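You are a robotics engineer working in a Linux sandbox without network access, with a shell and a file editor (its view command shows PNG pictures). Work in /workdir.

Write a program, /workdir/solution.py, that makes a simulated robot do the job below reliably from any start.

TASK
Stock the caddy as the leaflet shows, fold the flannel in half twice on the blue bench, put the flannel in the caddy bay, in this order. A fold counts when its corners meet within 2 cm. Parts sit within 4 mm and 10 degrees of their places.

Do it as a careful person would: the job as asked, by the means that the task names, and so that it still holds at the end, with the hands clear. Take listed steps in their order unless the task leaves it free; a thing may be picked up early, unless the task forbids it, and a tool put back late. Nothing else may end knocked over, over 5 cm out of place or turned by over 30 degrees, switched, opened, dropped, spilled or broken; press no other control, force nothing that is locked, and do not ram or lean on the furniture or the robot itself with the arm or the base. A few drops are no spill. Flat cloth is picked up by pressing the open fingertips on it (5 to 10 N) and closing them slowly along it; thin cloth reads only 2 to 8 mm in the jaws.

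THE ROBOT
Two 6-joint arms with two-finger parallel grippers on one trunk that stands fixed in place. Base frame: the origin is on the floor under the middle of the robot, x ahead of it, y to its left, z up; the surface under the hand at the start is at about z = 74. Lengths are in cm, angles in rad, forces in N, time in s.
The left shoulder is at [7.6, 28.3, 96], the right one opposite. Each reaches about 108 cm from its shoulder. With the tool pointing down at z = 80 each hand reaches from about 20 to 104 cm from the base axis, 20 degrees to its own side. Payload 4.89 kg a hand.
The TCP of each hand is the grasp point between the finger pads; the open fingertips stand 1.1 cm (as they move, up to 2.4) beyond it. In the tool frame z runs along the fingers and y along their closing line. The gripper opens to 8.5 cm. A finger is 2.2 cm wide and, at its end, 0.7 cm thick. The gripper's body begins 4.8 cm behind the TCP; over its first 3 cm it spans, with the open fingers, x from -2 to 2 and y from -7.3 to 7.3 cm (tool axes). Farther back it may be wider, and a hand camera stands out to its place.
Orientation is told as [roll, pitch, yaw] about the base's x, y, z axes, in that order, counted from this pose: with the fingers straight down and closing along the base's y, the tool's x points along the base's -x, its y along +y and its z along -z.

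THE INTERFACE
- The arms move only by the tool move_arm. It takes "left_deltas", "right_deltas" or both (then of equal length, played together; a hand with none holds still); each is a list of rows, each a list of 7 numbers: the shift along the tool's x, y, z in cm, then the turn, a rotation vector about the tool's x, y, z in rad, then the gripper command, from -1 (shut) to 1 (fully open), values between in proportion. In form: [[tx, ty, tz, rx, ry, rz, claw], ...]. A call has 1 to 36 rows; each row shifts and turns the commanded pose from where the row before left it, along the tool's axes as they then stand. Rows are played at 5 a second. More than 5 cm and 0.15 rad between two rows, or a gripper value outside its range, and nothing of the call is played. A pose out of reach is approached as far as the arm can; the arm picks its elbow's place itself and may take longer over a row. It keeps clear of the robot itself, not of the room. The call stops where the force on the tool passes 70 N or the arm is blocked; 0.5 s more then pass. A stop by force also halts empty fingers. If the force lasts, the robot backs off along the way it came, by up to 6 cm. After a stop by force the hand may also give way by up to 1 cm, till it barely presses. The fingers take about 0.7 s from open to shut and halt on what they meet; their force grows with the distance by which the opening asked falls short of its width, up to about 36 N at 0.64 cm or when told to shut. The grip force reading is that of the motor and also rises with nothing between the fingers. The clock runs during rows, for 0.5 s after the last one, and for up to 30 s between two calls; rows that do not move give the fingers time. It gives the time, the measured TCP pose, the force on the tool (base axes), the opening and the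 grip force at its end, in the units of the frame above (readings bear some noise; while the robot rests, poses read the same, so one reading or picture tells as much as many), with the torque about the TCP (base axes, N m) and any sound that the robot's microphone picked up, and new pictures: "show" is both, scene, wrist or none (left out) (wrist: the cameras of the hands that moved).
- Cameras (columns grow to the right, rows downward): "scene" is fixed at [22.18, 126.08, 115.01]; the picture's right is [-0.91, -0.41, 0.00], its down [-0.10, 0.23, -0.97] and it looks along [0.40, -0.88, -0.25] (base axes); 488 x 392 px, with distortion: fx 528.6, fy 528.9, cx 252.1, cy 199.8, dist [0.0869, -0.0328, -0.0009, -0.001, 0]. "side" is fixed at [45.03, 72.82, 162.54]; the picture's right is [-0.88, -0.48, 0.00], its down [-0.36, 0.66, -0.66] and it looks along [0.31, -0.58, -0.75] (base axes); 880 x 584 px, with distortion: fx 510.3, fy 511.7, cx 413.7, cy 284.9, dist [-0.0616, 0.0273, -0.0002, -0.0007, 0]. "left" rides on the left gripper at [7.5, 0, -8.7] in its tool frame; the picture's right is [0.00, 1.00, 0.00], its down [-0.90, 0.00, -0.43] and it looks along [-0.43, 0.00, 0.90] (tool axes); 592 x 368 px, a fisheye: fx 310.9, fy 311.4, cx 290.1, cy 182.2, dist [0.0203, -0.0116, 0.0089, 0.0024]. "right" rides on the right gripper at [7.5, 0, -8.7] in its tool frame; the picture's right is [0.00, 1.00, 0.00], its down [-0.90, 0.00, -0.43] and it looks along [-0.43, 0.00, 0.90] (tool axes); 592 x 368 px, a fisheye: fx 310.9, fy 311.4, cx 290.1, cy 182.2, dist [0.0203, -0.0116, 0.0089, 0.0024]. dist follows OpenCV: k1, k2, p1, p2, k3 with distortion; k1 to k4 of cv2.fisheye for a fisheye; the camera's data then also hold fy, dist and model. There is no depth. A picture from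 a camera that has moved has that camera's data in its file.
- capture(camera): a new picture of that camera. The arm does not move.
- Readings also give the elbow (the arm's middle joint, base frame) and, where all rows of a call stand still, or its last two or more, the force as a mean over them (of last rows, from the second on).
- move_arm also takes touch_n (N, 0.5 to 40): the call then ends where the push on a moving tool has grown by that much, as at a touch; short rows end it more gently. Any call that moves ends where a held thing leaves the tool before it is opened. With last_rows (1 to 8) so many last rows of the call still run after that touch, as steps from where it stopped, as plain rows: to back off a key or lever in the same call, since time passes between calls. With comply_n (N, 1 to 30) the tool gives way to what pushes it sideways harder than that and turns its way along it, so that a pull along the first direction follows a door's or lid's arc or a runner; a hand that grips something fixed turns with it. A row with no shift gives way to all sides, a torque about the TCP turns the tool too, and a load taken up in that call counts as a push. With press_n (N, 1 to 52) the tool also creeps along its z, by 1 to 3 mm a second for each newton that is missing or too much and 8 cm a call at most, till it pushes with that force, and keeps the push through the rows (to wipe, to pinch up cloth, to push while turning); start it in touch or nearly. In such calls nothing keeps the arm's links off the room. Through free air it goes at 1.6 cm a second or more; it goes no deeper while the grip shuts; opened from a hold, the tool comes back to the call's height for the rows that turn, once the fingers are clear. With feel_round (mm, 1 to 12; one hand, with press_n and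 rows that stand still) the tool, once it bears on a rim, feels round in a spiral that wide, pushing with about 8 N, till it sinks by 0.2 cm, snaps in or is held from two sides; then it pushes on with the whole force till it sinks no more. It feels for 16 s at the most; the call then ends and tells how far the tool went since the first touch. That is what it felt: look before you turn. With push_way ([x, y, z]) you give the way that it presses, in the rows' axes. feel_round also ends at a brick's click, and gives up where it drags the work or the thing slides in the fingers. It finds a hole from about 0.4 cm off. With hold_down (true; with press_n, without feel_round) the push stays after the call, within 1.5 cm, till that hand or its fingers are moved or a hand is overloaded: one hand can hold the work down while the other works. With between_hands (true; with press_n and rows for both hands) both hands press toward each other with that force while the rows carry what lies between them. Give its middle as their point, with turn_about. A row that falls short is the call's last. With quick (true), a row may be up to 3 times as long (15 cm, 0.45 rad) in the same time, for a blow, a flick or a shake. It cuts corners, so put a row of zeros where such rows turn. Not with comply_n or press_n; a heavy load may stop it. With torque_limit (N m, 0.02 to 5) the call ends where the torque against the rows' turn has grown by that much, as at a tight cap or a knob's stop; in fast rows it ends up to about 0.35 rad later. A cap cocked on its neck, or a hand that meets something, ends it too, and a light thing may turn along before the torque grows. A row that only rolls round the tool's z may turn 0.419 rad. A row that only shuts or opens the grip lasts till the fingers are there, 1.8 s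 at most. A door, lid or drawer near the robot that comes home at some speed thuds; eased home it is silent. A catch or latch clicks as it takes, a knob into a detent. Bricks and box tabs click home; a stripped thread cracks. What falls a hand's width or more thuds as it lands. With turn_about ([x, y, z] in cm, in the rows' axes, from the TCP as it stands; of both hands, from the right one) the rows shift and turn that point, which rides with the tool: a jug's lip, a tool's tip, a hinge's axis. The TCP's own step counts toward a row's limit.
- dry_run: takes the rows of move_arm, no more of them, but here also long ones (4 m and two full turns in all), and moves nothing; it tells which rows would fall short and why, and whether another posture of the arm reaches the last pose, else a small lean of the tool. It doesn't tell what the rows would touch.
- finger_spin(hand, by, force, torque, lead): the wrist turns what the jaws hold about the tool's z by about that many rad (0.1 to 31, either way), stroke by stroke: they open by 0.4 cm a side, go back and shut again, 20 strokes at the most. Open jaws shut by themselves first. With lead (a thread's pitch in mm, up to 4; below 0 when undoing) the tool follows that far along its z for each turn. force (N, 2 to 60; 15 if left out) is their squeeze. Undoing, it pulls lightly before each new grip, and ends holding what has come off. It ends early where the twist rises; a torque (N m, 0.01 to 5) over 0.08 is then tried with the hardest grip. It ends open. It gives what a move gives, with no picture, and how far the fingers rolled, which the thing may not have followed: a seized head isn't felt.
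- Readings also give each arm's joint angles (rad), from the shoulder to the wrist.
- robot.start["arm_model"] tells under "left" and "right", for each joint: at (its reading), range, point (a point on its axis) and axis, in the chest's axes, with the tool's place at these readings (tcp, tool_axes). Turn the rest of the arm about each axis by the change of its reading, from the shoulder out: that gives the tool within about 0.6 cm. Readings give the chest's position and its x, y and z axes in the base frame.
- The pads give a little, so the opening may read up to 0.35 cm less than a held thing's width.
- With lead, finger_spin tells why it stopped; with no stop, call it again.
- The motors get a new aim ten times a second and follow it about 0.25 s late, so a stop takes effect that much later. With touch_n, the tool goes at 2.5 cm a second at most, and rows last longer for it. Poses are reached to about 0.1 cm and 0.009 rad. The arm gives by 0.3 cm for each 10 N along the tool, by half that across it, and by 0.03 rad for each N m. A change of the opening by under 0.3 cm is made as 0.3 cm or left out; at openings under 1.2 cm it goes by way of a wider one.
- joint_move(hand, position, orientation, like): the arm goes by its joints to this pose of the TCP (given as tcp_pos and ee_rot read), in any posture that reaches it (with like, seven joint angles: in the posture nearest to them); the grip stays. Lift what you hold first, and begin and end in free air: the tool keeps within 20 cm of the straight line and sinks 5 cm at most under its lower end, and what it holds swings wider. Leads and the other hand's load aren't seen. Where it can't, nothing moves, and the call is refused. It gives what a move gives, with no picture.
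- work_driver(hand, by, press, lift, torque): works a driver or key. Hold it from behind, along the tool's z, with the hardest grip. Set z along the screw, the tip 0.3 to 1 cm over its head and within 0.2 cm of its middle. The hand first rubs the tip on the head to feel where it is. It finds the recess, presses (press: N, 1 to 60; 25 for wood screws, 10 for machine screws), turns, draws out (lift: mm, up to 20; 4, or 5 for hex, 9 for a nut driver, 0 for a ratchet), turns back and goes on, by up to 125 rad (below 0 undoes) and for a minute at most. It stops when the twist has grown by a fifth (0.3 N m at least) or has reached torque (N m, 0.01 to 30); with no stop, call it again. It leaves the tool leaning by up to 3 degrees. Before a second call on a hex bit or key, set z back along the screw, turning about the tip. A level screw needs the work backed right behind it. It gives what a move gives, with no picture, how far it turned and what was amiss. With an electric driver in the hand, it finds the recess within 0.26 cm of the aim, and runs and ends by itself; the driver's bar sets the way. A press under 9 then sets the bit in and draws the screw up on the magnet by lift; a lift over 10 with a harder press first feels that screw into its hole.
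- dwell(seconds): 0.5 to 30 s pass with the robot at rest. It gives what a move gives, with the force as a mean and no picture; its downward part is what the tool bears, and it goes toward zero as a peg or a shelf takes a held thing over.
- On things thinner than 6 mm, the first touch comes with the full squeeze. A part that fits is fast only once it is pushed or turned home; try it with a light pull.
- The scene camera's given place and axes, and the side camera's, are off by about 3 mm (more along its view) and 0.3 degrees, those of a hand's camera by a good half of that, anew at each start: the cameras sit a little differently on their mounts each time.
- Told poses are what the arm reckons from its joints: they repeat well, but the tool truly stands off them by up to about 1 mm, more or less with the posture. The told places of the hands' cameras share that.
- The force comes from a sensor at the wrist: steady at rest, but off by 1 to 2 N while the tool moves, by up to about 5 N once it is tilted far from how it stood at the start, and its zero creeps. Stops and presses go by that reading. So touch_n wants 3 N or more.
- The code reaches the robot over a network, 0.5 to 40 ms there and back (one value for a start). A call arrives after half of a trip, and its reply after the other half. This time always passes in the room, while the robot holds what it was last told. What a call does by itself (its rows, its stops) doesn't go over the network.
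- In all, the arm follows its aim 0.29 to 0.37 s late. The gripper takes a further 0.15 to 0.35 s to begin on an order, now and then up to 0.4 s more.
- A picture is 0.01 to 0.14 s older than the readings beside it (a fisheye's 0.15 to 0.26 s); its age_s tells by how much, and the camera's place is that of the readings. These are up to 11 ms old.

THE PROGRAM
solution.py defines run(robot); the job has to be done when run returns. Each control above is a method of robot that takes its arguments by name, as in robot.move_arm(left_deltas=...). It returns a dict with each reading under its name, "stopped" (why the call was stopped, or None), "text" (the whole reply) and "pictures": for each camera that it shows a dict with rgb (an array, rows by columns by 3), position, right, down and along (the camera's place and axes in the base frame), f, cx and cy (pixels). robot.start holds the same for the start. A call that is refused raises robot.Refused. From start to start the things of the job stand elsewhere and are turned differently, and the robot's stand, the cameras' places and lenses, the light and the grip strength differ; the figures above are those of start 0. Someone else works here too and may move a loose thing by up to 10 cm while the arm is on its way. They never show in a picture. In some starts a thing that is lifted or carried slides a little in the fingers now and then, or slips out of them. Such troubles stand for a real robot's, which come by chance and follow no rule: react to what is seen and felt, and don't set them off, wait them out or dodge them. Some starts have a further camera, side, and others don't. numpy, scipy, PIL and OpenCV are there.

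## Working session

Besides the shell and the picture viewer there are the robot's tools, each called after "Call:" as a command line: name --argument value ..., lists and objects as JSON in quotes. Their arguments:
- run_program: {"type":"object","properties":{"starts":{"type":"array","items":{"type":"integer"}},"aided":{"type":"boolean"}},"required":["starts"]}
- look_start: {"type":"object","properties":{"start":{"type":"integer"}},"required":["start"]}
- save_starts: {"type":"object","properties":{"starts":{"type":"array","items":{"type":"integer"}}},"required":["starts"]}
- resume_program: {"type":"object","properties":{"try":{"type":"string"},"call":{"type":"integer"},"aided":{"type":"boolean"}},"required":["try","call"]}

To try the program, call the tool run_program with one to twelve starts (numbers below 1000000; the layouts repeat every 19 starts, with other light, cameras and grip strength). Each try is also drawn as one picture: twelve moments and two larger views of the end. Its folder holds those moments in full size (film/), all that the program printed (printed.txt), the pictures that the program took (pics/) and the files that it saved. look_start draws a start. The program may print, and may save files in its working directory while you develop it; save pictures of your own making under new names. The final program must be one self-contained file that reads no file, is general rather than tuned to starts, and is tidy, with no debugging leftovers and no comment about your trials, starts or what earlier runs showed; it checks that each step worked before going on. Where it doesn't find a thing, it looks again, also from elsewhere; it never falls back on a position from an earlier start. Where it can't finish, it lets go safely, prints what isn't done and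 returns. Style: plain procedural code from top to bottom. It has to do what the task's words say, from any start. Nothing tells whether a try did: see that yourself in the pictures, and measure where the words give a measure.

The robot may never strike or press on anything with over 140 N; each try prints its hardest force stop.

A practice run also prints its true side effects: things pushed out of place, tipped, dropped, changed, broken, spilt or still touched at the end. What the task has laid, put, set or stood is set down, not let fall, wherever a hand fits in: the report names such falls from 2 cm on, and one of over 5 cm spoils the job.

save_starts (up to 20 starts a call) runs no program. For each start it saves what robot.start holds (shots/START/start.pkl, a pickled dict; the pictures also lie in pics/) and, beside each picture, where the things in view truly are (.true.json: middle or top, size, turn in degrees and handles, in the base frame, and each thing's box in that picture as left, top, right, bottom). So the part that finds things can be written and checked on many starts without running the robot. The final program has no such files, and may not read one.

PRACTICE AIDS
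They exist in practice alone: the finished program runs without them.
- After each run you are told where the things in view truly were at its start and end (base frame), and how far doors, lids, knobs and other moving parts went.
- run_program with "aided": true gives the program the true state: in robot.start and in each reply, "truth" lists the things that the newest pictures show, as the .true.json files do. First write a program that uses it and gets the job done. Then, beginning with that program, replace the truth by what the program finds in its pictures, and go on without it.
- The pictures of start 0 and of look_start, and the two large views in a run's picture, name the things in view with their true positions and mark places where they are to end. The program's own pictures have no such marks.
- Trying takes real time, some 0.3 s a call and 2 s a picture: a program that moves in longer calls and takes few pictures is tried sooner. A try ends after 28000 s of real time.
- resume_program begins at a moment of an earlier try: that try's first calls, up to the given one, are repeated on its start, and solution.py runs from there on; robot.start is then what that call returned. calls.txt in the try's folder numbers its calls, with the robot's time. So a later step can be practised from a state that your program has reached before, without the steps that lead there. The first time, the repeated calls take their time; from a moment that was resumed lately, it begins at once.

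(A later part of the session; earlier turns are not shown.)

```bash
cd /workdir && ls && wc -l src/*.py dev/*.py && cat src/a_core.py
```

```text
all.py
build.py
dev
devcam.py
mont.py
off.py
pics
runs
shots
show.py
solution.py
src
start0
t1.py
t2.py
t3.py
t4.py
t5.py
t6.py
t7.py
t8.py
truth.py
v
  345 src/a_core.py
  108 src/b_caddy.py
  145 src/c_parts.py
  285 src/d_stock.py
  143 src/e_flannel.py
  268 src/f_spread.py
   72 src/g_fold.py
   37 dev/c1.py
  109 dev/c2.py
   17 dev/c2b.py
   19 dev/c3b.py
   90 dev/clib.py
   17 dev/e1.py
   21 dev/e2.py
   17 dev/e3.py
   48 dev/lib0.py
   95 dev/lib1.py
    8 dev/m1.py
   10 dev/m2.py
 1854 total
"""Stock the shoe-shine caddy, spread and fold the flannel, and lay it in the caddy's bay.

Lengths are in cm, angles in rad, all in the base frame. Everything is found with the hand cameras.
"""
import math
import time, pickle  #DEV

import cv2
import numpy as np
from scipy import ndimage
from scipy.optimize import least_squares
from scipy.spatial.transform import Rotation

BENCH_Z = 74.0
UP = np.array([0.0, 0.0, 1.0])
DOWN = np.diag([-1.0, 1.0, -1.0])
HANDS = ("left", "right")
OTHER = {"left": "right", "right": "left"}
SIDE = {"left": 1.0, "right": -1.0}
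CAMERA_AT = np.array([7.5, 0.0, -8.7])
OPEN = 8.5

state = {}
np.set_printoptions(precision=2, suppress=True, linewidth=200)  #DEV
def log(*a):  #DEV
    if 'logf' in state: print(f"[{state['reply']['time']:.0f}|{state['calls']}|{time.time()-state['t0']:.0f}]", *a, file=state['logf'], flush=True)  #DEV
def ft(tag, snap=False):  #DEV
    if snap:  #DEV
        r = state["robot"].capture(camera="scene"); state["calls"] += 1  #DEV
        if r.get("truth"): state["T"].update({t["name"]: t for t in r["truth"]})  #DEV
    f = state["T"].get("flannel")  #DEV
    if f and "own_corners" in f: c = np.array(f["own_corners"]); log("FT", tag, c.tolist(), "open", f["lies_open"], "top", f["top_z"], "sides", np.linalg.norm(c - np.roll(c, 1, 0), axis=1)); return c  #DEV


class Trouble(Exception):
    """A step did not work out."""


# ---------------------------------------------------------------- geometry

def unit(v):
    return np.asarray(v, float) / (np.linalg.norm(v) + 1e-12)


def heading(angle):
    return np.array([math.cos(angle), math.sin(angle)])


def bearing(v):
    return math.atan2(v[1], v[0])


def across(v):
    return np.array([-v[1], v[0]])


def wrap(angle, period=2 * math.pi):
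    return (angle + period / 2) % period - period / 2


def at_height(xy, z):
    return np.array([xy[0], xy[1], z], float)


def spin(rotvec):
    return Rotation.from_rotvec(rotvec).as_matrix()


def angle_between(a, b):
    return Rotation.from_matrix(a.T @ b).magnitude()


def tool_axes(yaw=0.0, lean=(0.0, 0.0)):
    """Fingers down, turned by yaw, then their tips swung toward `lean` by its length."""
    return spin([lean[1], -lean[0], 0.0]) @ spin(yaw * UP) @ DOWN


def yaw_and_lean(axes):
    lean = unit(axes[:2, 2]) * math.acos(np.clip(-axes[2, 2], -1, 1))
    return bearing((spin([-lean[1], lean[0], 0.0]) @ axes @ DOWN)[:, 0]), lean


def tip_length(width):
    """How far the fingertips stand beyond the TCP at this opening."""
    return math.sqrt(5.73 ** 2 - (width / 2 - 0.54) ** 2) - 3.27


def shoulder(hand):
    return np.array([6.0, 42.0 * SIDE[hand], 96.0])


def spare_reach(hand, position, axes):
    """Length left in the arm at this pose; negative where the pose cannot be taken."""
    wrist = position - 24.2 * axes[:, 2] - shoulder(hand)
    distance = np.hypot(*wrist[:2])
    if distance < 30:
        return -1.0
    plane = bearing(wrist) + SIDE[hand] * math.asin(13.4 / distance)
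    normal = at_height(across(heading(plane)), 0)
    link = np.cross(axes[:, 2], normal)
    if np.linalg.norm(link) < 0.35 or abs(wrap(yaw_and_lean(axes)[0] - plane)) > 2.8:
        return -1.0
    return 81.7 - np.linalg.norm(wrist - (wrist @ normal) * normal - 10.0 * unit(link))


def outward(hand, xy):
    return unit(np.asarray(xy)[:2] - shoulder(hand)[:2])


# ---------------------------------------------------------------- moving the arms

def note(reply):
    state["reply"] = reply
    state["calls"] += 1  #DEV
    if reply.get("truth"): state["T"].update({t["name"]: t for t in reply["truth"]})  #DEV
    for hand in HANDS:
        axes = Rotation.from_euler("xyz", reply[hand + "_ee_rot"]).as_matrix() @ DOWN
        state["pose"][hand] = (np.array(reply[hand + "_tcp_pos"], float), axes)
    return reply


def begin(robot):
    state.update(robot=robot, pose={}, mount={hand: np.zeros(6) for hand in HANDS})
    state.update(calls=-1, T={}, t0=time.time(), logf=open("log.txt", "w"), shots=0)  #DEV
    note(robot.start)
    state["asked"] = {hand: min(opening(hand), OPEN) for hand in HANDS}


def place_of(hand):
    return state["pose"][hand][0]


def axes_of(hand):
    return state["pose"][hand][1]


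def opening(hand):
    return state["reply"][hand + "_width"]


def play(tracks, **options):
    """Plays lists of (position, axes, opening), one entry a row. Tells whether nothing stopped them."""
    count = max(len(track) for track in tracks.values())
    tracks = {hand: track + track[-1:] * (count - len(track)) for hand, track in tracks.items()}
    before = dict(state["pose"])
    for first in range(0, count, 36):
        deltas = {}
        for hand, track in tracks.items():
            rows = []
            for position, axes, width in track[first:first + 36]:
                last_position, last_axes = before[hand]
                turn = Rotation.from_matrix(last_axes.T @ axes).as_rotvec()
                row = [*last_axes.T @ (position - last_position), *turn, np.clip(2 * width / OPEN - 1, -1, 1)]
                rows.append([float(value) for value in row])
                before[hand] = (position, axes)
                state["asked"][hand] = width
            deltas[hand + "_deltas"] = rows
        reply = note(state["robot"].move_arm(**deltas, show="none", **options))
        for h in tracks: log("   mv", h, place_of(h), "err", place_of(h) - before[h][0], f"{angle_between(axes_of(h), before[h][1]):.3f}", "ypl", np.r_[yaw_and_lean(axes_of(h))], "F", reply[h + "_contact_force"], "w", opening(h), reply[h + "_grip_force"], (reply["stopped"] or "")[:110], options or "", [v for k, v in reply.items() if "sound" in k or "heard" in k] or "")  #DEV
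        if reply["stopped"] or max(np.linalg.norm(place_of(hand) - before[hand][0]) for hand in tracks) > 2.0:
            return False
    return True


def travel(ways, step=4.0, rest=0, **options):
    """Takes the hands together through lists of (position, axes, opening); None keeps a value."""
    now = {hand: (*state["pose"][hand], state["asked"][hand]) for hand in ways}
    tracks = {hand: [] for hand in ways}
    for index in range(max(len(way) for way in ways.values())):
        goals, count = {}, 1
        for hand, way in ways.items():
            wish = (*way[min(index, len(way) - 1)], None, None)
            goals[hand] = [old if new is None else new for old, new in zip(now[hand], wish)]
            turn = np.r_[yaw_and_lean(goals[hand][1])] - np.r_[yaw_and_lean(now[hand][1])]
            count = max(count, math.ceil(np.linalg.norm(goals[hand][0] - now[hand][0]) / step),
                        math.ceil((abs(turn[0]) + np.linalg.norm(turn[1:])) / 0.14))
        for hand in ways:
            start, end = (np.r_[(pose[0], *yaw_and_lean(pose[1]))] for pose in (now[hand], goals[hand]))
            for mix in np.linspace(start, end, count + 1)[1:]:
                tracks[hand].append((mix[:3], tool_axes(mix[3], mix[4:]), goals[hand][2]))
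        now = goals
    return play({hand: track + track[-1:] * rest for hand, track in tracks.items()}, **options)


def move(hand, position=None, axes=None, width=None, **options):
    return travel({hand: [(position, axes, width)]}, **options)


def settle(hand, position, axes):
    """Trims away what is left of the pose error."""
    for _ in range(4):
        tip_error = place_of(hand) - position + 5 * (axes_of(hand) - axes)[:, 2]
        if np.linalg.norm(tip_error) < 0.04 and angle_between(axes_of(hand), axes) < 0.006:
            break
        move(hand, position, axes, rest=1)


def route(hand, position, axes, height, width=None):
    """Way points that go up to `height`, across and down again."""
    start = place_of(hand)
    way = [(at_height(start, height),)] if start[2] < height - 0.5 else []
    way.append((at_height(position, max(height, position[2])), axes, width))
    return way + ([(position,)] if position[2] < height else [])


def park(*hands):
    ways = {hand: route(hand, np.array([48.0, 38.0 * SIDE[hand], 104.0]), tool_axes(), BENCH_Z + 14) for hand in hands
            if np.linalg.norm(place_of(hand) - [48.0, 38.0 * SIDE[hand], 104.0]) > 1}
    if ways:
        travel(ways, step=4.8)


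# ---------------------------------------------------------------- pictures

def mounted(view, mount):
    """The camera's place and axes, corrected for how it sits on the hand."""
    position, axes = view["told"]
    return {**view, "position": position + axes @ mount[:3], "axes": axes @ spin(mount[3:])}


def project(view, points):
    local = (np.asarray(points, float) - view["position"]) @ view["axes"]
    radius = np.hypot(local[..., 0], local[..., 1]) + 1e-9
    angle = np.arctan2(radius, local[..., 2])
    bent = angle * np.polyval([*view["dist"][::-1], 1.0], angle ** 2)
    return view["centre"] + view["focal"] * local[..., :2] * (bent / radius)[..., None]


def rays(view, pixels):
    flat = (np.asarray(pixels, float) - view["centre"]) / view["focal"]
    bent = np.linalg.norm(flat, axis=-1) + 1e-9
    angle = bent
    for _ in range(5):
        angle = bent / np.polyval([*view["dist"][::-1], 1.0], angle ** 2)
    local = np.concatenate([flat * (np.sin(angle) / bent)[..., None], np.cos(angle)[..., None]], -1)
    return local @ view["axes"].T


def on_level(view, pixels, z):
    ray = rays(view, pixels)
    return view["position"] + ray * ((z - view["position"][2]) / np.minimum(ray[..., 2], -1e-3))[..., None]


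def sample(image, pixels, outside=0.0):
    return ndimage.map_coordinates(np.asarray(image, np.float32), [pixels[..., 1], pixels[..., 0]], order=1, cval=outside)


def box_points(xs, ys, zs):
    return np.array([[x, y, z] for x in xs for y in ys for z in zs], float)


def hull_mask(view, clouds, margin=0):
    mask = np.zeros(view["rgb"].shape[:2], np.uint8)
    for cloud in clouds:
        cv2.fillConvexPoly(mask, cv2.convexHull(np.round(project(view, cloud)).astype(np.int32)), 1)
    return cv2.dilate(mask, disc(margin)) > 0


def disc(radius):
    return cv2.getStructuringElement(cv2.MORPH_ELLIPSE, (2 * int(radius) + 1,) * 2)


def finger_clouds(position, axes, width):
    """Convex point sets that cover the fingers and their links."""
    half, tip, clouds = width / 2, tip_length(width), []
    for side in (-1, 1):
        end = box_points((-1.1, 1.1), (side * half, side * (half + 0.75)), (tip,))
        root = box_points((-1.1, 1.1), (side * half, side * (half + 1.3)), (tip - 3.8,))
        knuckle = box_points((-1.9, 1.9), (side * (half + 0.1), side * (half + 3.3)), (tip - 3.9,))
        base = box_points((-2.0, 2.0), (side * 0.5, side * 7.0), (-4.8, -7.0))
        clouds += [np.vstack([end, root]), np.vstack([knuckle, base])]
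    return [position + cloud @ axes.T for cloud in clouds]


def make_view(picture, hand, pose, width):
    """A picture with its camera, and with its colours taken relative to the bench's blue."""
    axes = np.array([picture["right"], picture["down"], picture["along"]], float).T
    view = mounted({"rgb": np.asarray(picture["rgb"]), "told": (np.array(picture["position"], float), axes),
                    "centre": np.array([picture["cx"], picture["cy"]]), "dist": list(picture["dist"]),
                    "focal": np.array([picture["f"], picture["fy"]]), "pose": pose}, state["mount"][hand])
    colour = cv2.GaussianBlur(view["rgb"].astype(np.float32), (0, 0), 0.8) + 1
    blue = (colour[..., 2] > 1.3 * colour[..., 0]) & (colour[..., 2] > 1.1 * colour[..., 1]) & (colour[..., 2] > 40)
    if blue.mean() > 0.04 or ("blue", hand) not in state:
        state["blue", hand] = np.median(colour[blue], 0) if blue.any() else np.array([70.0, 87.0, 107.0])
    colour /= state["blue", hand]
    logs = np.log(colour)
    view.update(colour=colour, red=logs[..., 0] - logs[..., 1], blue=logs[..., 2] - logs[..., 1], light=logs[..., 1])
    view["seen"] = ~hull_mask(view, finger_clouds(*pose, width), 7)
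    view["bench"] = (np.abs(view["red"] - view["blue"]) < 0.2) & (np.abs(view["blue"]) < 0.14) & view["seen"]
    return view


def look(hand):
    reply = state["robot"].capture(camera=hand)
    picture = reply["pictures"][hand]
    state["calls"] += 1; state["shots"] += 1  #DEV
    if reply.get("truth"): state["T"].update({t["name"]: t for t in reply["truth"]})  #DEV
    pickle.dump((picture, hand, state["pose"][hand], opening(hand), state["mount"][hand], reply.get("truth")), open(f"v{state['calls']:04d}.pkl", "wb"))  #DEV
    log("   look", hand)  #DEV
    return make_view(picture, hand, state["pose"][hand], opening(hand))


def camera_pose(camera, yaw=0.0, lean=(0.0, 0.0)):
    axes = tool_axes(yaw, lean)
    return np.asarray(camera, float) - axes @ CAMERA_AT, axes


# ---------------------------------------------------------------- maps of the bench

CELL = 0.25
MAP_ORIGIN = np.array([40.0, -80.0])
MAP_XY = MAP_ORIGIN + CELL * np.stack(np.mgrid[:380, :640], -1)


def to_map(view, image, z=BENCH_Z):
    points = np.concatenate([MAP_XY, np.full(MAP_XY.shape[:2] + (1,), z)], -1)
    return sample(image, project(view, points))


def map_value(grid, xy, outside=0.0):
    return sample(grid, ((np.asarray(xy)[..., :2] - MAP_ORIGIN) / CELL)[..., ::-1], outside)


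def largest(mask):
    labels, count = ndimage.label(mask)
    return labels == 1 + np.argmax(np.bincount(labels.ravel())[1:]) if count else np.zeros_like(mask, bool)


def filled_hull(mask):
    hull = np.zeros(mask.shape, np.uint8)
    if mask.any():
        cv2.fillConvexPoly(hull, cv2.convexHull(np.argwhere(mask)[:, ::-1].astype(np.int32)), 1)
    return hull > 0


def bare_bench(views):
    """Map of where some picture shows the bare blue top."""
    bare = np.any([to_map(view, view["bench"]) > 0.5 for view in views], 0).astype(np.uint8)
    return cv2.morphologyEx(cv2.morphologyEx(bare, cv2.MORPH_CLOSE, disc(1)), cv2.MORPH_OPEN, disc(2)) > 0


def depth_inside(mask):
    return ndimage.distance_transform_edt(mask) * CELL
```

```bash
cd /workdir && cat src/e_flannel.py src/f_spread.py src/g_fold.py dev/m2.py
```

```text
# ---------------------------------------------------------------- seeing the flannel

SHEET = 30.0
STRIDE = 0.1


def flannel_mask(view):
    """The flannel's pixels. Its sheen is as pale as the caddy's wood, so before the caddy only full orange counts."""
    warm = view["colour"][..., 0] - view["colour"][..., 2]
    level = np.maximum(cv2.dilate(warm, disc(4)), 0.5 * np.exp(view["light"]))
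    solid = (warm > 0.45 * level) | (view["red"] - view["blue"] > 0.9)
    orange = cv2.morphologyEx(coloured(view, "flannel").astype(np.uint8), cv2.MORPH_OPEN, disc(2)) > 0
    caddy = hull_mask(view, caddy_clouds(), 4)
    pale = cv2.morphologyEx(((view["red"] > 0.4) & (view["blue"] < -0.25) & ~caddy).astype(np.uint8), cv2.MORPH_OPEN, disc(2))
    labels, count = ndimage.label(solid & (cv2.dilate(pale | orange, disc(5)) > 0) & view["seen"])
    votes = np.bincount(labels[orange & (view["red"] > 0.62)], minlength=count + 1) * (np.arange(count + 1) > 0)
    return ndimage.binary_fill_holes(labels == votes.argmax()) & (votes.max() > 60)


def flannel_outline(views):
    """Evenly spaced points round the flannel, anticlockwise, and whether bare bench is seen beside each."""
    masks = [flannel_mask(view) for view in views]
    spots = np.vstack([on_level(view, np.argwhere(mask)[::9, ::-1], BENCH_Z) for view, mask in zip(views, masks)])
    if len(spots) < 30:
        raise Trouble("the flannel is not in sight")
    origin = np.median(spots, 0) - [35.0, 35.0, -0.1]
    cells = origin + STRIDE * np.stack([*np.mgrid[:700, :700], np.zeros((700, 700))], -1)
    cloth, bare = False, False
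    for view, mask in zip(views, masks):
        pixels = project(view, cells)
        share = sample(cv2.GaussianBlur(mask.astype(np.float32), (0, 0), 0.7), pixels)
        blue = cv2.dilate(((view["red"] - view["blue"] < 0.25) & (view["light"] > -0.9) & view["seen"]).astype(np.uint8), disc(3))
        clear = cv2.erode(view["seen"].astype(np.uint8), disc(4), borderValue=0)
        cloth, bare = cloth | (share > 0.5), bare | ((share <= 0.5) & (sample(blue & clear, pixels) > 0.5))
    sheet = largest((cv2.morphologyEx(cloth.astype(np.uint8), cv2.MORPH_CLOSE, disc(10)) > 0) & ~bare).astype(np.uint8)
    if sheet.sum() * STRIDE ** 2 < 10:
        raise Trouble("the flannel is not in sight")
    border = max(cv2.findContours(sheet, cv2.RETR_EXTERNAL, cv2.CHAIN_APPROX_NONE)[0], key=len)[:, 0]
    if cv2.contourArea(border, True) > 0:
        border = border[::-1]
    real = sample(cv2.dilate(bare.astype(np.uint8), disc(2)), border)
    points = origin[:2] + STRIDE * ndimage.gaussian_filter1d(border[:, ::-1].astype(float), 1.5, axis=0, mode="wrap")
    run = np.r_[0, np.cumsum(np.linalg.norm(np.diff(points, axis=0), axis=1))]
    even = np.arange(0, run[-1], STRIDE)
    return np.stack([np.interp(even, run, axis) for axis in points.T], 1), np.interp(even, run, real) > 0.99


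def fit_line(points):
    """A point on the line, its direction from the first point to the last, and the scatter about it."""
    middle = points.mean(0)
    _, sizes, directions = np.linalg.svd(points - middle, full_matrices=False)
    return middle, directions[0] * np.sign(directions[0] @ (points[-1] - points[0])), sizes[1] / math.sqrt(len(points))


def straight_run(points, real, index, way, skip):
    """The line that the outline follows from `skip` points past the index on, and for how long."""
    cells = (index + way * np.arange(skip, 300)) % len(points)
    line, length = fit_line(points[cells[:20]]), 20
    for end in range(25, len(cells), 5):
        longer = fit_line(points[cells[:end]])
        stray = abs((points[cells[end]] - longer[0]) @ across(longer[1]))
        if longer[2] > 0.06 + 0.0012 * end or stray > 0.25 + 0.003 * end or not real[cells[end]]:
            break
        line, length = longer if end <= 70 else line, end
    return (*line, (skip + length) * STRIDE, real[cells[:20]].mean())


def corner_at(points, real, index, skip):
    """The corner that two straight runs make round this point, or None."""
    first, out, rough, length, seen = straight_run(points, real, index, 1, skip)
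    second, home, other_rough, other_length, other_seen = straight_run(points, real, index, -1, skip)
    angle = wrap(bearing(home) - bearing(out))
    if not 0.6 < angle < 2.3 or min(seen, other_seen) < 0.7 or not real[index]:
        return None
    apex = first + out * np.linalg.solve(np.array([out, -home]).T, second - first)[0]
    inward = unit(out + home)
    blunt = ((points[(index + np.arange(-20, 21)) % len(points)] - apex) @ inward).min()
    score = (0.1 * min(length, 8) + 0.1 * min(other_length, 8) - 2.0 * abs(angle - math.pi / 2)
             - 0.6 * abs(blunt - 0.25) - 3.0 * (rough + other_rough) - 0.01 * (skip - 8))
    return {"apex": apex, "tip": apex + (blunt - 0.2) * inward, "inward": inward, "arms": (out, home),
            "lengths": (length, other_length), "angle": angle, "blunt": blunt, "score": score}


def find_corners(points, real):
    """Places where the outline looks like a corner of the sheet, the likeliest first."""
    back, ahead = points - np.roll(points, 25, 0), np.roll(points, -25, 0) - points
    turn = wrap(np.arctan2(ahead[:, 1], ahead[:, 0]) - np.arctan2(back[:, 1], back[:, 0]))
    corners = []
    for index in np.nonzero((turn == ndimage.maximum_filter1d(turn, 41, mode="wrap")) & (turn > 0.7))[0]:
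        fits = [corner for corner in (corner_at(points, real, index, skip) for skip in (8, 22)) if corner]
        corners += sorted(fits, key=lambda corner: -corner["score"])[:1]
    return sorted(corners, key=lambda corner: -corner["score"])


def edge_spot(points, index):
    """A place on the outline and the way into the cloth there."""
    along = points[(index + 10) % len(points)] - points[index - 10]
    return {"tip": points[index], "inward": across(unit(along))}


def note_room(views):
    """Keeps a map of how far each place is from the things on the bench and from its edge."""
    cloth = np.any([to_map(view, flannel_mask(view)) > 0.5 for view in views], 0)
    free = bare_bench(views) | (cv2.dilate(cloth.astype(np.uint8), disc(2)) > 0)
    sightings = np.sum([to_map(view, cv2.erode(view["seen"].astype(np.uint8), disc(3), borderValue=0)) > 0.5 for view in views], 0)
    state["free"] = free | (state.get("free", sightings == 0) & (sightings < 2))
    taken = cv2.morphologyEx((state["top"] & ~state["free"]).astype(np.uint8), cv2.MORPH_OPEN, disc(5)) > 0
    taken |= caddy_map(0.0)
    state["room"] = depth_inside(~taken) - depth_inside(taken)
    state["inside"] = depth_inside(state["top"]) - depth_inside(~state["top"])


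def watching_pose(hand, xy, distance):
    """A pose that has this place in the middle of the picture's free part."""
    for lean in np.arange(0.0, 1.0, 0.05):
        axes = tool_axes(0.0, lean * outward(hand, xy))
        position = at_height(xy, BENCH_Z) - distance * axes @ unit([-0.23, 0.0, 1.0]) - axes @ CAMERA_AT
        if spare_reach(hand, position, axes) > 1.5:
            return position, axes
    raise Trouble("a place on the bench is out of reach")


def overview():
    """The flannel's outline as both hands see it from above."""
    for _ in range(3):
        xy = state["flannel"]
        goals = {hand: watching_pose(hand, [xy[0], np.clip(xy[1] + 11 * SIDE[hand], *sorted((-10 * SIDE[hand], 50 * SIDE[hand])))], 45.0)
                 for hand in HANDS}
        travel({hand: [(*goals[hand], OPEN)] for hand in HANDS}, step=4.8, rest=2)
        views = [look(hand) for hand in HANDS]
        try:
            points, real = flannel_outline(views)
        except Trouble:
            views = survey()
            points, real = flannel_outline(views)
        state["flannel"] = (points.min(0) + points.max(0)) / 2
        if np.linalg.norm(state["flannel"] - xy) < 7:
            break
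    note_room(views)
    ft("overview")  #DEV
    return points, real


# ---------------------------------------------------------------- handling the flannel

TIP = 2.4
HANG = 33.0


def tip_of(hand):
    return place_of(hand) + TIP * axes_of(hand)[:, 2]


def yaw_of(hand):
    return yaw_and_lean(axes_of(hand))[0]


def holds(hand):
    return state["asked"][hand] == 0 and opening(hand) > 0.04 and state["reply"][hand + "_grip_force"] > 10


def tip_pose(hand, tip, yaw, least=0.0):
    """The pose that has the fingertips there, leaning outward no more than the arm needs."""
    away = outward(hand, tip)
    steepest = min(0.6 + 0.03 * (tip[2] - BENCH_Z), 1.1)
    for short in range(30):
        for lean in np.arange(least, steepest, 0.02):
            axes = tool_axes(yaw, lean * away)
            position = tip - at_height(short * away, 0.0) - TIP * axes[:, 2]
            if spare_reach(hand, position, axes) > 1.5:
                return position, axes
    raise Trouble("the flannel is out of reach")


def carry(ways, step=2.5, rest=1):
    """Takes the fingertips through lists of (xy, height over the bench, yaw), and checks that the flannel came along."""
    poses = {hand: [tip_pose(hand, at_height(xy, BENCH_Z + height), *more) for xy, height, *more in way] for hand, way in ways.items()}
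    arrived = travel(poses, step=step, rest=rest)
    if not all(holds(hand) for hand in ways):
        raise Trouble("the flannel slipped out of the fingers")
    if not arrived:
        raise Trouble("an arm was stopped while it carried the flannel")


def pinch_axes(hand, spot, yaw_wish):
    """Tool axes that close along the way into the cloth, as nearly as the arm can. None if it is out of reach."""
    best = (math.inf, None)
    for turn in np.radians(np.arange(-50, 51, 10)):
        for flip in (-math.pi / 2, math.pi / 2):
            yaw = wrap(bearing(spot["inward"]) + flip + turn)
            along = heading(yaw) * np.sign(heading(yaw) @ outward(hand, spot["tip"]))
            for lean in np.arange(0.0, 0.51, 0.05):
                axes = tool_axes(yaw, lean * along)
                if abs(yaw) < 2.7 and spare_reach(hand, at_height(spot["tip"], BENCH_Z + 3) - TIP * axes[:, 2], axes) > 1.2:
                    cost = abs(turn) + 2 * lean + 0.1 * abs(yaw - yaw_wish)
                    if cost < best[0]:
                        best = (cost, axes)
                    break
    return best[1]


def look_closely(hand, spot):
    """The same spot of the outline, as the hand sees it from near."""
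    points, real = flannel_outline([look(hand)])
    if "apex" in spot:
        alike = [corner for corner in find_corners(points, real)
                 if np.linalg.norm(corner["tip"] - spot["tip"]) < 2.0 and corner["inward"] @ spot["inward"] > 0.8]
        if alike:
            return {**spot, **alike[0]}
    distance = np.linalg.norm(points - spot["tip"], axis=1) + 10 * ~real
    if distance.min() > 2.5:
        raise Trouble("the flannel is not where it was")
    return {**spot, "tip": points[distance.argmin()]}


def hover(spots, axes):
    """Brings the hands over their spots and gives these as seen from there."""
    travel({hand: [(*tip_pose(hand, at_height(spot["tip"] + 2.5 * heading(yaw_and_lean(axes[hand])[0]), BENCH_Z + 11),
                              yaw_and_lean(axes[hand])[0]), 4.5)] for hand, spot in spots.items()}, rest=2)
    return {hand: look_closely(hand, spot) for hand, spot in spots.items()}


def pinch(hand, spot, axes, width=2.4, beyond=0.3):
    """Presses one fingertip on the cloth and the other just beside its edge, and shuts them slowly."""
    closing = unit(axes[:2, 1]) * np.sign(axes[:2, 1] @ spot["inward"])
    for more in (0.0, 1.0):
        xy = spot["tip"] + (width / 2 - beyond + more * 0.7) * closing
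        low = at_height(xy, BENCH_Z) - TIP * axes[:, 2]
        travel({hand: [(low + UP * 3.0, axes, width + more), (low + UP * 1.0,)]}, step=2.5, rest=1)
        move(hand, low - UP * 0.8, axes, step=0.3, touch_n=4.0)
        if place_of(hand)[2] > low[2] + 1.5:
            raise Trouble("the fingers met something beside the flannel")
        rows = np.linspace(width + more, 0.0, 2 + int(2 * (width + more)))
        play({hand: [(*state["pose"][hand], opened) for opened in (*rows, 0.0, 0.0)]}, press_n=6.0)
        log("PINCH", hand, xy, width + more, "w", opening(hand), "ypl", np.r_[yaw_and_lean(axes)])  #DEV
        if holds(hand):
            move(hand, low + UP * 0.6, axes, step=0.5)
            if holds(hand):
                return
    raise Trouble("the fingers did not catch the flannel")


def release(*hands):
    """Opens the fingers, and wider as they rise, so that no cloth stays on them."""
    travel({hand: [(None, None, 1.2), (None, None, 2.6), (None, None, 2.6), (None, None, 2.6)] for hand in hands})
    travel({hand: [(place_of(hand) + UP * 1.6, None, 2.6), (place_of(hand) + UP * 3.2, None, 4.0)] for hand in hands}, step=0.8)
    travel({hand: [(*tip_pose(hand, at_height(tip_of(hand), BENCH_Z + 12), yaw_of(hand)), OPEN)] for hand in hands}, step=2.0)


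def best_place(footprint, sweep, reached):
    """Where a footprint lies clear and on the bench, with a clear sweep, and each hand reaches its point of it."""
    places = MAP_XY[::2, ::2].reshape(-1, 2)
    places = places[map_value(state["inside"], places, -9.0) > 0]
    room = map_value(state["room"], places[:, None] + np.vstack([footprint, sweep]), 9.0).min(1)
    inside = map_value(state["inside"], places[:, None] + footprint, -9.0).min(1)
    far = np.max([np.linalg.norm(places + offset - shoulder(hand)[:2], axis=1) for hand, offset in reached], 0)
    score = np.minimum(room, 4.0) + 2 * np.minimum(inside, 3.0) - 0.02 * far - 0.15 * np.maximum(far - 90, 0) - 2 * np.maximum(far - 99, 0)
    log("place", places[score.argmax()], room[score.argmax()], inside[score.argmax()], far[score.argmax()])  #DEV
    return places[score.argmax()]


def strip(xs, half_widths):
    """Points that cover a shape which lies along x and has these half widths."""
    return np.array([[x, y] for x in np.linspace(xs[0], xs[-1], 2 + int(abs(xs[-1] - xs[0]) / 2))
                     for y in np.linspace(-1, 1, 11) * np.interp(x, xs, half_widths)])


def draw_out(hand, spot):
    """Lifts the heap with one hand and lays it down drawn out long, across the bench."""
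    axes = pinch_axes(hand, spot, 0.0)
    pinch(hand, hover({hand: spot}, {hand: axes})[hand], axes, width=3.0)
    way = heading(1.3 * SIDE[hand])
    footprint = strip((-36, -22, 0), (5, 10, 3)) @ np.array([way, across(way)])
    end = best_place(footprint, footprint, [(hand, np.zeros(2)), (hand, -22 * way), (OTHER[hand], -32 * way)])
    state["flannel"] = end - 17 * way
    yaw = wrap(bearing(way) - math.pi / 2, math.pi)
    carry({hand: [(tip_of(hand), 15.0, yaw_of(hand)), (end - 15 * way, 40.0, yaw), (end - 40 * way, 40.0, yaw)]}, step=3.5)
    carry({hand: [(end - 20 * way, 19.0, yaw), (end - 3 * way, 3.0, yaw), (end, 1.0, yaw)]})
    release(hand)


def pair_way(points, span, yaws):
    """Ways for two hands that hold the flannel `span` apart, from (xy of their middle, height, share of the twist)."""
    return {hand: [(xy + [0.0, SIDE[hand] * span / 2], height, yaws[hand][0] + twist * yaws[hand][1]) for xy, height, twist in points]
            for hand in HANDS}


def span_held():
    return np.linalg.norm(tip_of("left") - tip_of("right"))


def lift_pair(spots):
    """Takes the flannel at two spots, lifts it and pulls it taut between them.

    Gives the span, and for each hand its yaw and the twist that suits the cloth when it trails toward the robot.
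    """
    axes = {hand: pinch_axes(hand, spots[hand], -SIDE[hand] * math.pi / 2) for hand in HANDS}
    spots = hover(spots, axes)
    for hand in HANDS:
        pinch(hand, spots[hand], axes[hand])
    normal = -across(unit(spots["left"]["tip"] - spots["right"]["tip"]))
    flipped = normal @ (spots["left"]["inward"] + spots["right"]["inward"]) > 0
    yaws = {}
    for hand in HANDS:
        yaw = yaw_of(hand) - bearing(normal)
        slant = wrap(yaw - math.pi / 2, math.pi)
        slant *= abs(slant) < 1.15
        yaws[hand] = (np.clip(yaw - slant, -2.4, 2.4), -slant if flipped else slant)
    span = span_held() - 1.5
    over = np.array([state["near edge"] + 14.0, state["lane"]])
    middle = (tip_of("left") + tip_of("right"))[:2] / 2
    ways = pair_way([((middle + over) / 2, 26.0, 0.0), (over, HANG + 2, 0.0)], span, yaws)
    carry({hand: [(tip_of(hand)[:2] + 1.5 * spots[hand]["inward"], 7.0, yaw_of(hand))] + ways[hand] for hand in HANDS}, step=3.0)
    ways = pair_way([(over, HANG + 2, 0.0)], 44.0, yaws)
    travel({hand: [tip_pose(hand, at_height(xy, BENCH_Z + height), yaw) for xy, height, yaw in ways[hand]] for hand in HANDS},
           step=0.25, touch_n=3.0)
    log("SPAN", span + 1.5, "->", span_held(), "w", [opening(h) for h in HANDS], "flipped", flipped, yaws)  #DEV
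    return span_held() - 1.0, yaws


def lay_out(span, yaws):
    """Drags the hanging flannel onto the bench, away from the robot, and lets go."""
    depth = 29.0 if span < 30 else 25.0
    footprint = strip((-depth, 0), (15.0, 15.0) if span < 30 else (6.0, span / 2 + 4))
    end = best_place(footprint, footprint - [6.0, 0.0], [(hand, np.array([0.0, SIDE[hand] * span / 2])) for hand in HANDS])
    state["flannel"] = end - [depth / 2, 0.0]
    carry(pair_way([(end - [38.0, 0.0], HANG, 0.0)], span, yaws), step=3.0, rest=3)
    ft("hang", True)  #DEV
    carry(pair_way([(end - [20.0, 0.0], 17.5, 0.0), (end - [4.0, 0.0], 3.5, 1.0), (end, 0.8, 1.0)], span, yaws), step=2.0)
    release(*HANDS)


def usable(spots):
    """The two spots shared out between the hands, or None if the hands can't take them together."""
    spots = dict(zip(HANDS, sorted(spots, key=lambda spot: -spot["tip"][1])))
    gap = spots["left"]["tip"] - spots["right"]["tip"]
    if gap[1] < 15 or np.linalg.norm(gap) < 20:
        return None
    for hand, spot in spots.items():
        if min(map_value(state[name], spot["tip"][None])[0] for name in ("room", "inside")) < 0.8 or pinch_axes(hand, spot, 0.0) is None:
            return None
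    return spots


def along_one_edge(points, real):
    """A corner and the farthest place of an edge that starts at it, the best choice first. Tells if that is a corner too."""
    corners, choices = find_corners(points, real), []
    for corner in corners:
        for index, arm in enumerate(corner["arms"]):
            if corner["score"] < 0.2 or corner["lengths"][index] < 3.5:
                continue
            merit = corner["score"] - 0.06 * (corner["tip"][0] - points[:, 0].min())
            for other in corners:
                gap = other["apex"] - corner["apex"]
                if abs(np.linalg.norm(gap) - SHEET + 0.6) < 1.5 and unit(gap) @ arm > 0.96 and unit(gap) @ other["arms"][1 - index] < -0.96:
                    choices.append((merit + 2.0 + other["score"], (corner, other), True))
            run, off = (points - corner["apex"]) @ arm, (points - corner["apex"]) @ across(arm)
            facing = np.array([across(unit(way)) for way in np.roll(points, -10, 0) - np.roll(points, 10, 0)]) @ corner["arms"][1 - index]
            onward = real & (np.abs(off) < 0.4 + 0.05 * run) & (facing > 0.9) & (run < SHEET - 3)
            if onward.any() and run[onward].max() > 20:
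                far = np.argmax(run * onward)
                choices.append((merit + 0.1 * (run[far] - SHEET), (corner, edge_spot(points, far)), False))
    choices.sort(key=lambda choice: -choice[0])
    log("choices", [(round(c[0], 1), c[1][0]["tip"], c[1][1]["tip"], c[2]) for c in choices[:4]])  #DEV
    return choices


def free_edges(points, real):
    """Spots on the outline that keep off its corners, so that no corner gets creased."""
    tips = np.array([corner["tip"] for corner in find_corners(points, real)] + [[0.0, 0.0]])
    return [edge_spot(points, index) for index in range(0, len(points), 10)
            if real[np.arange(index - 10, index + 10) % len(real)].all() and np.linalg.norm(tips - points[index], axis=1).min() > 3.5]


def far_apart(points, real):
    """The two spots farthest apart that the hands can take together, or None."""
    spots = free_edges(points, real)
    pairs = [(np.linalg.norm(first["tip"] - second["tip"]), first, second) for index, first in enumerate(spots) for second in spots[:index]
             if abs(first["tip"][1] - second["tip"][1]) > 15]
    pairs.sort(key=lambda pair: -pair[0])
    return next(filter(None, (usable(pair[1:]) for pair in pairs[:200:5] if pair[0] > 22)), None)


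def one_spot(points, real):
    """A spot on the heap's edge and the hand for it: beside the likeliest corner, which is where a free edge shows."""
    corners = find_corners(points, real)
    aim = corners[0]["tip"] + 4.5 * corners[0]["arms"][np.argmax(corners[0]["lengths"])] if corners else points[points[:, 0].argmin()]
    hands = HANDS if points[:, 1].mean() > state["lane"] - 8 else HANDS[::-1]
    spots = [spot for spot in free_edges(points, real) if map_value(state["room"], spot["tip"][None])[0] > 1.0]
    for hand in hands:
        for spot in sorted(spots, key=lambda spot: np.linalg.norm(spot["tip"] - aim)):
            if pinch_axes(hand, spot, 0.0) is not None:
                return hand, spot
    raise Trouble("no edge of the flannel is in reach")


def lower_flannel():
    """After a mishap: lays down what the hands still hold and takes them up."""
    holding = [hand for hand in HANDS if holds(hand)]
    empty = [hand for hand in HANDS if hand not in holding]
    if empty:
        travel({hand: [tip_pose(hand, at_height(tip_of(hand), max(tip_of(hand)[2], BENCH_Z + 12)), yaw_of(hand))] for hand in empty}, step=2.0)
        travel({hand: [(None, None, OPEN)] for hand in empty}, rest=3)
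        park(*empty)
    if holding:
        state["flannel"] = np.array([state["near edge"] + 18.0, state["lane"]])
        travel({hand: [tip_pose(hand, at_height(state["flannel"] + [shift, 10.0 * SIDE[hand]], height), yaw_of(hand))
                       for shift, height in ((-6.0, max(tip_of(hand)[2], BENCH_Z + 10)), (6.0, BENCH_Z + 3))] for hand in holding}, step=2.5)
        release(*holding)


# ---------------------------------------------------------------- folding the flannel

def fold_from_hanging(span, yaws):
    """Lays the lower half of the hanging flannel on the bench and brings the held corners back onto its near corners."""
    half = strip((0.0, 16.0), (15.0, 15.0))
    near = best_place(half, strip((-6.0, 20.0), (15.0, 15.0)), [(hand, np.array([17.0, SIDE[hand] * 14])) for hand in HANDS])
    state["flannel"] = near + [8.0, 0.0]
    carry(pair_way([(near + [-8.0, 0.0], HANG, 0.0)], span, yaws), step=3.0, rest=3)
    ft("hang", True)  #DEV
    carry(pair_way([(near + [10.0, 0.0], 19.0, 0.0), (near + [22.0, 0.0], 8.0, 0.0)], span, yaws), step=2.0)
    ft("laid", True)  #DEV
    carry(pair_way([(near + [19.0, 0.0], 10.5, 0.0), (near + [14.0, 0.0], 12.0, 0.0), (near + [8.0, 0.0], 10.0, 0.0)], span, yaws), step=1.5, rest=2)
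    targets = {}
    for hand in HANDS:
        inward = unit([1.0, -SIDE[hand]])
        expected = near + [0.0, SIDE[hand] * SHEET / 2]
        found = [corner for corner in find_corners(*flannel_outline([look(hand)]))
                 if np.linalg.norm(corner["apex"] - expected) < 5.0 and corner["inward"] @ inward > 0.85]
        log("target", hand, expected, [(c["apex"], round(c["score"], 1), round(c["blunt"], 1), round(c["angle"], 2)) for c in found])  #DEV
        targets[hand] = found[0] if found else None
    ft("half way")  #DEV
    if None in targets.values() or abs(np.linalg.norm(targets["left"]["apex"] - targets["right"]["apex"]) - SHEET + 0.5) > 1.6:
        carry(pair_way([(near + [14.0, 0.0], 12.0, 0.0), (near + [26.0, 0.0], 4.0, 1.0), (near + [30.0, 0.0], 0.8, 1.0)], span, yaws), step=2.0)
        state["flannel"] = near + [15.0, 0.0]
        release(*HANDS)
        return False
    middle = (targets["left"]["apex"] + targets["right"]["apex"]) / 2
    along = unit(targets["left"]["apex"] - targets["right"]["apex"])
    ways = {}
    for hand in HANDS:
        end = middle + SIDE[hand] * along * (span + 0.5) / 2 - 0.7 * across(along)
        yaw = yaws[hand][0] - SIDE[hand] * math.pi / 4
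        ways[hand] = [(end + [3.0, 0.0], 6.5, (yaw + yaws[hand][0]) / 2), (end + [0.5, 0.0], 2.8, yaw), (end, 0.7, yaw)]
        log("end", hand, end)  #DEV
    carry(ways, step=1.2)
    release(*HANDS)
    return True


def first_fold():
    """Spreads the flannel until two neighbouring corners lie free, and folds it by them."""
    for _ in range(8):
        try:
            points, real = overview()
            choice = next(((spots, corners) for spots, corners in ((usable(pair), corners) for _, pair, corners in along_one_edge(points, real))
                           if spots), None) or (far_apart(points, real), False)
            log("CHOICE", choice[0] and [s["tip"] for s in choice[0].values()], choice[1], "area", cv2.contourArea(points.astype(np.float32)))  #DEV
            if choice[0] is None:
                draw_out(*one_spot(points, real))
                continue
            span, yaws = lift_pair(choice[0])
            if choice[1] and 26.0 < span < 29.0 and max(opening(hand) for hand in HANDS) < 0.24:
                if fold_from_hanging(span, yaws):
                    return
            else:
                lay_out(span, yaws)
        except Trouble as trouble:
            log("TROUBLE", trouble)  #DEV
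            lower_flannel()
    raise Trouble("the flannel is not folded")


def find_flannel():
    views = survey()
    note_room(views)
    points, _ = flannel_outline(views)
    state["flannel"] = points.mean(0)
    half = strip((0.0, 16.0), (15.0, 15.0))
    near = best_place(half, strip((-6.0, 20.0), (15.0, 15.0)), [(hand, np.array([17.0, SIDE[hand] * 14])) for hand in HANDS])
    state["near edge"], state["lane"] = near
def run(robot):
    begin(robot)
    try:
        stock_caddy()
        log("STOCKED")
        find_flannel()
        first_fold()
        overview()
    except Trouble as t:
        log('END', t); print('END', t)
```

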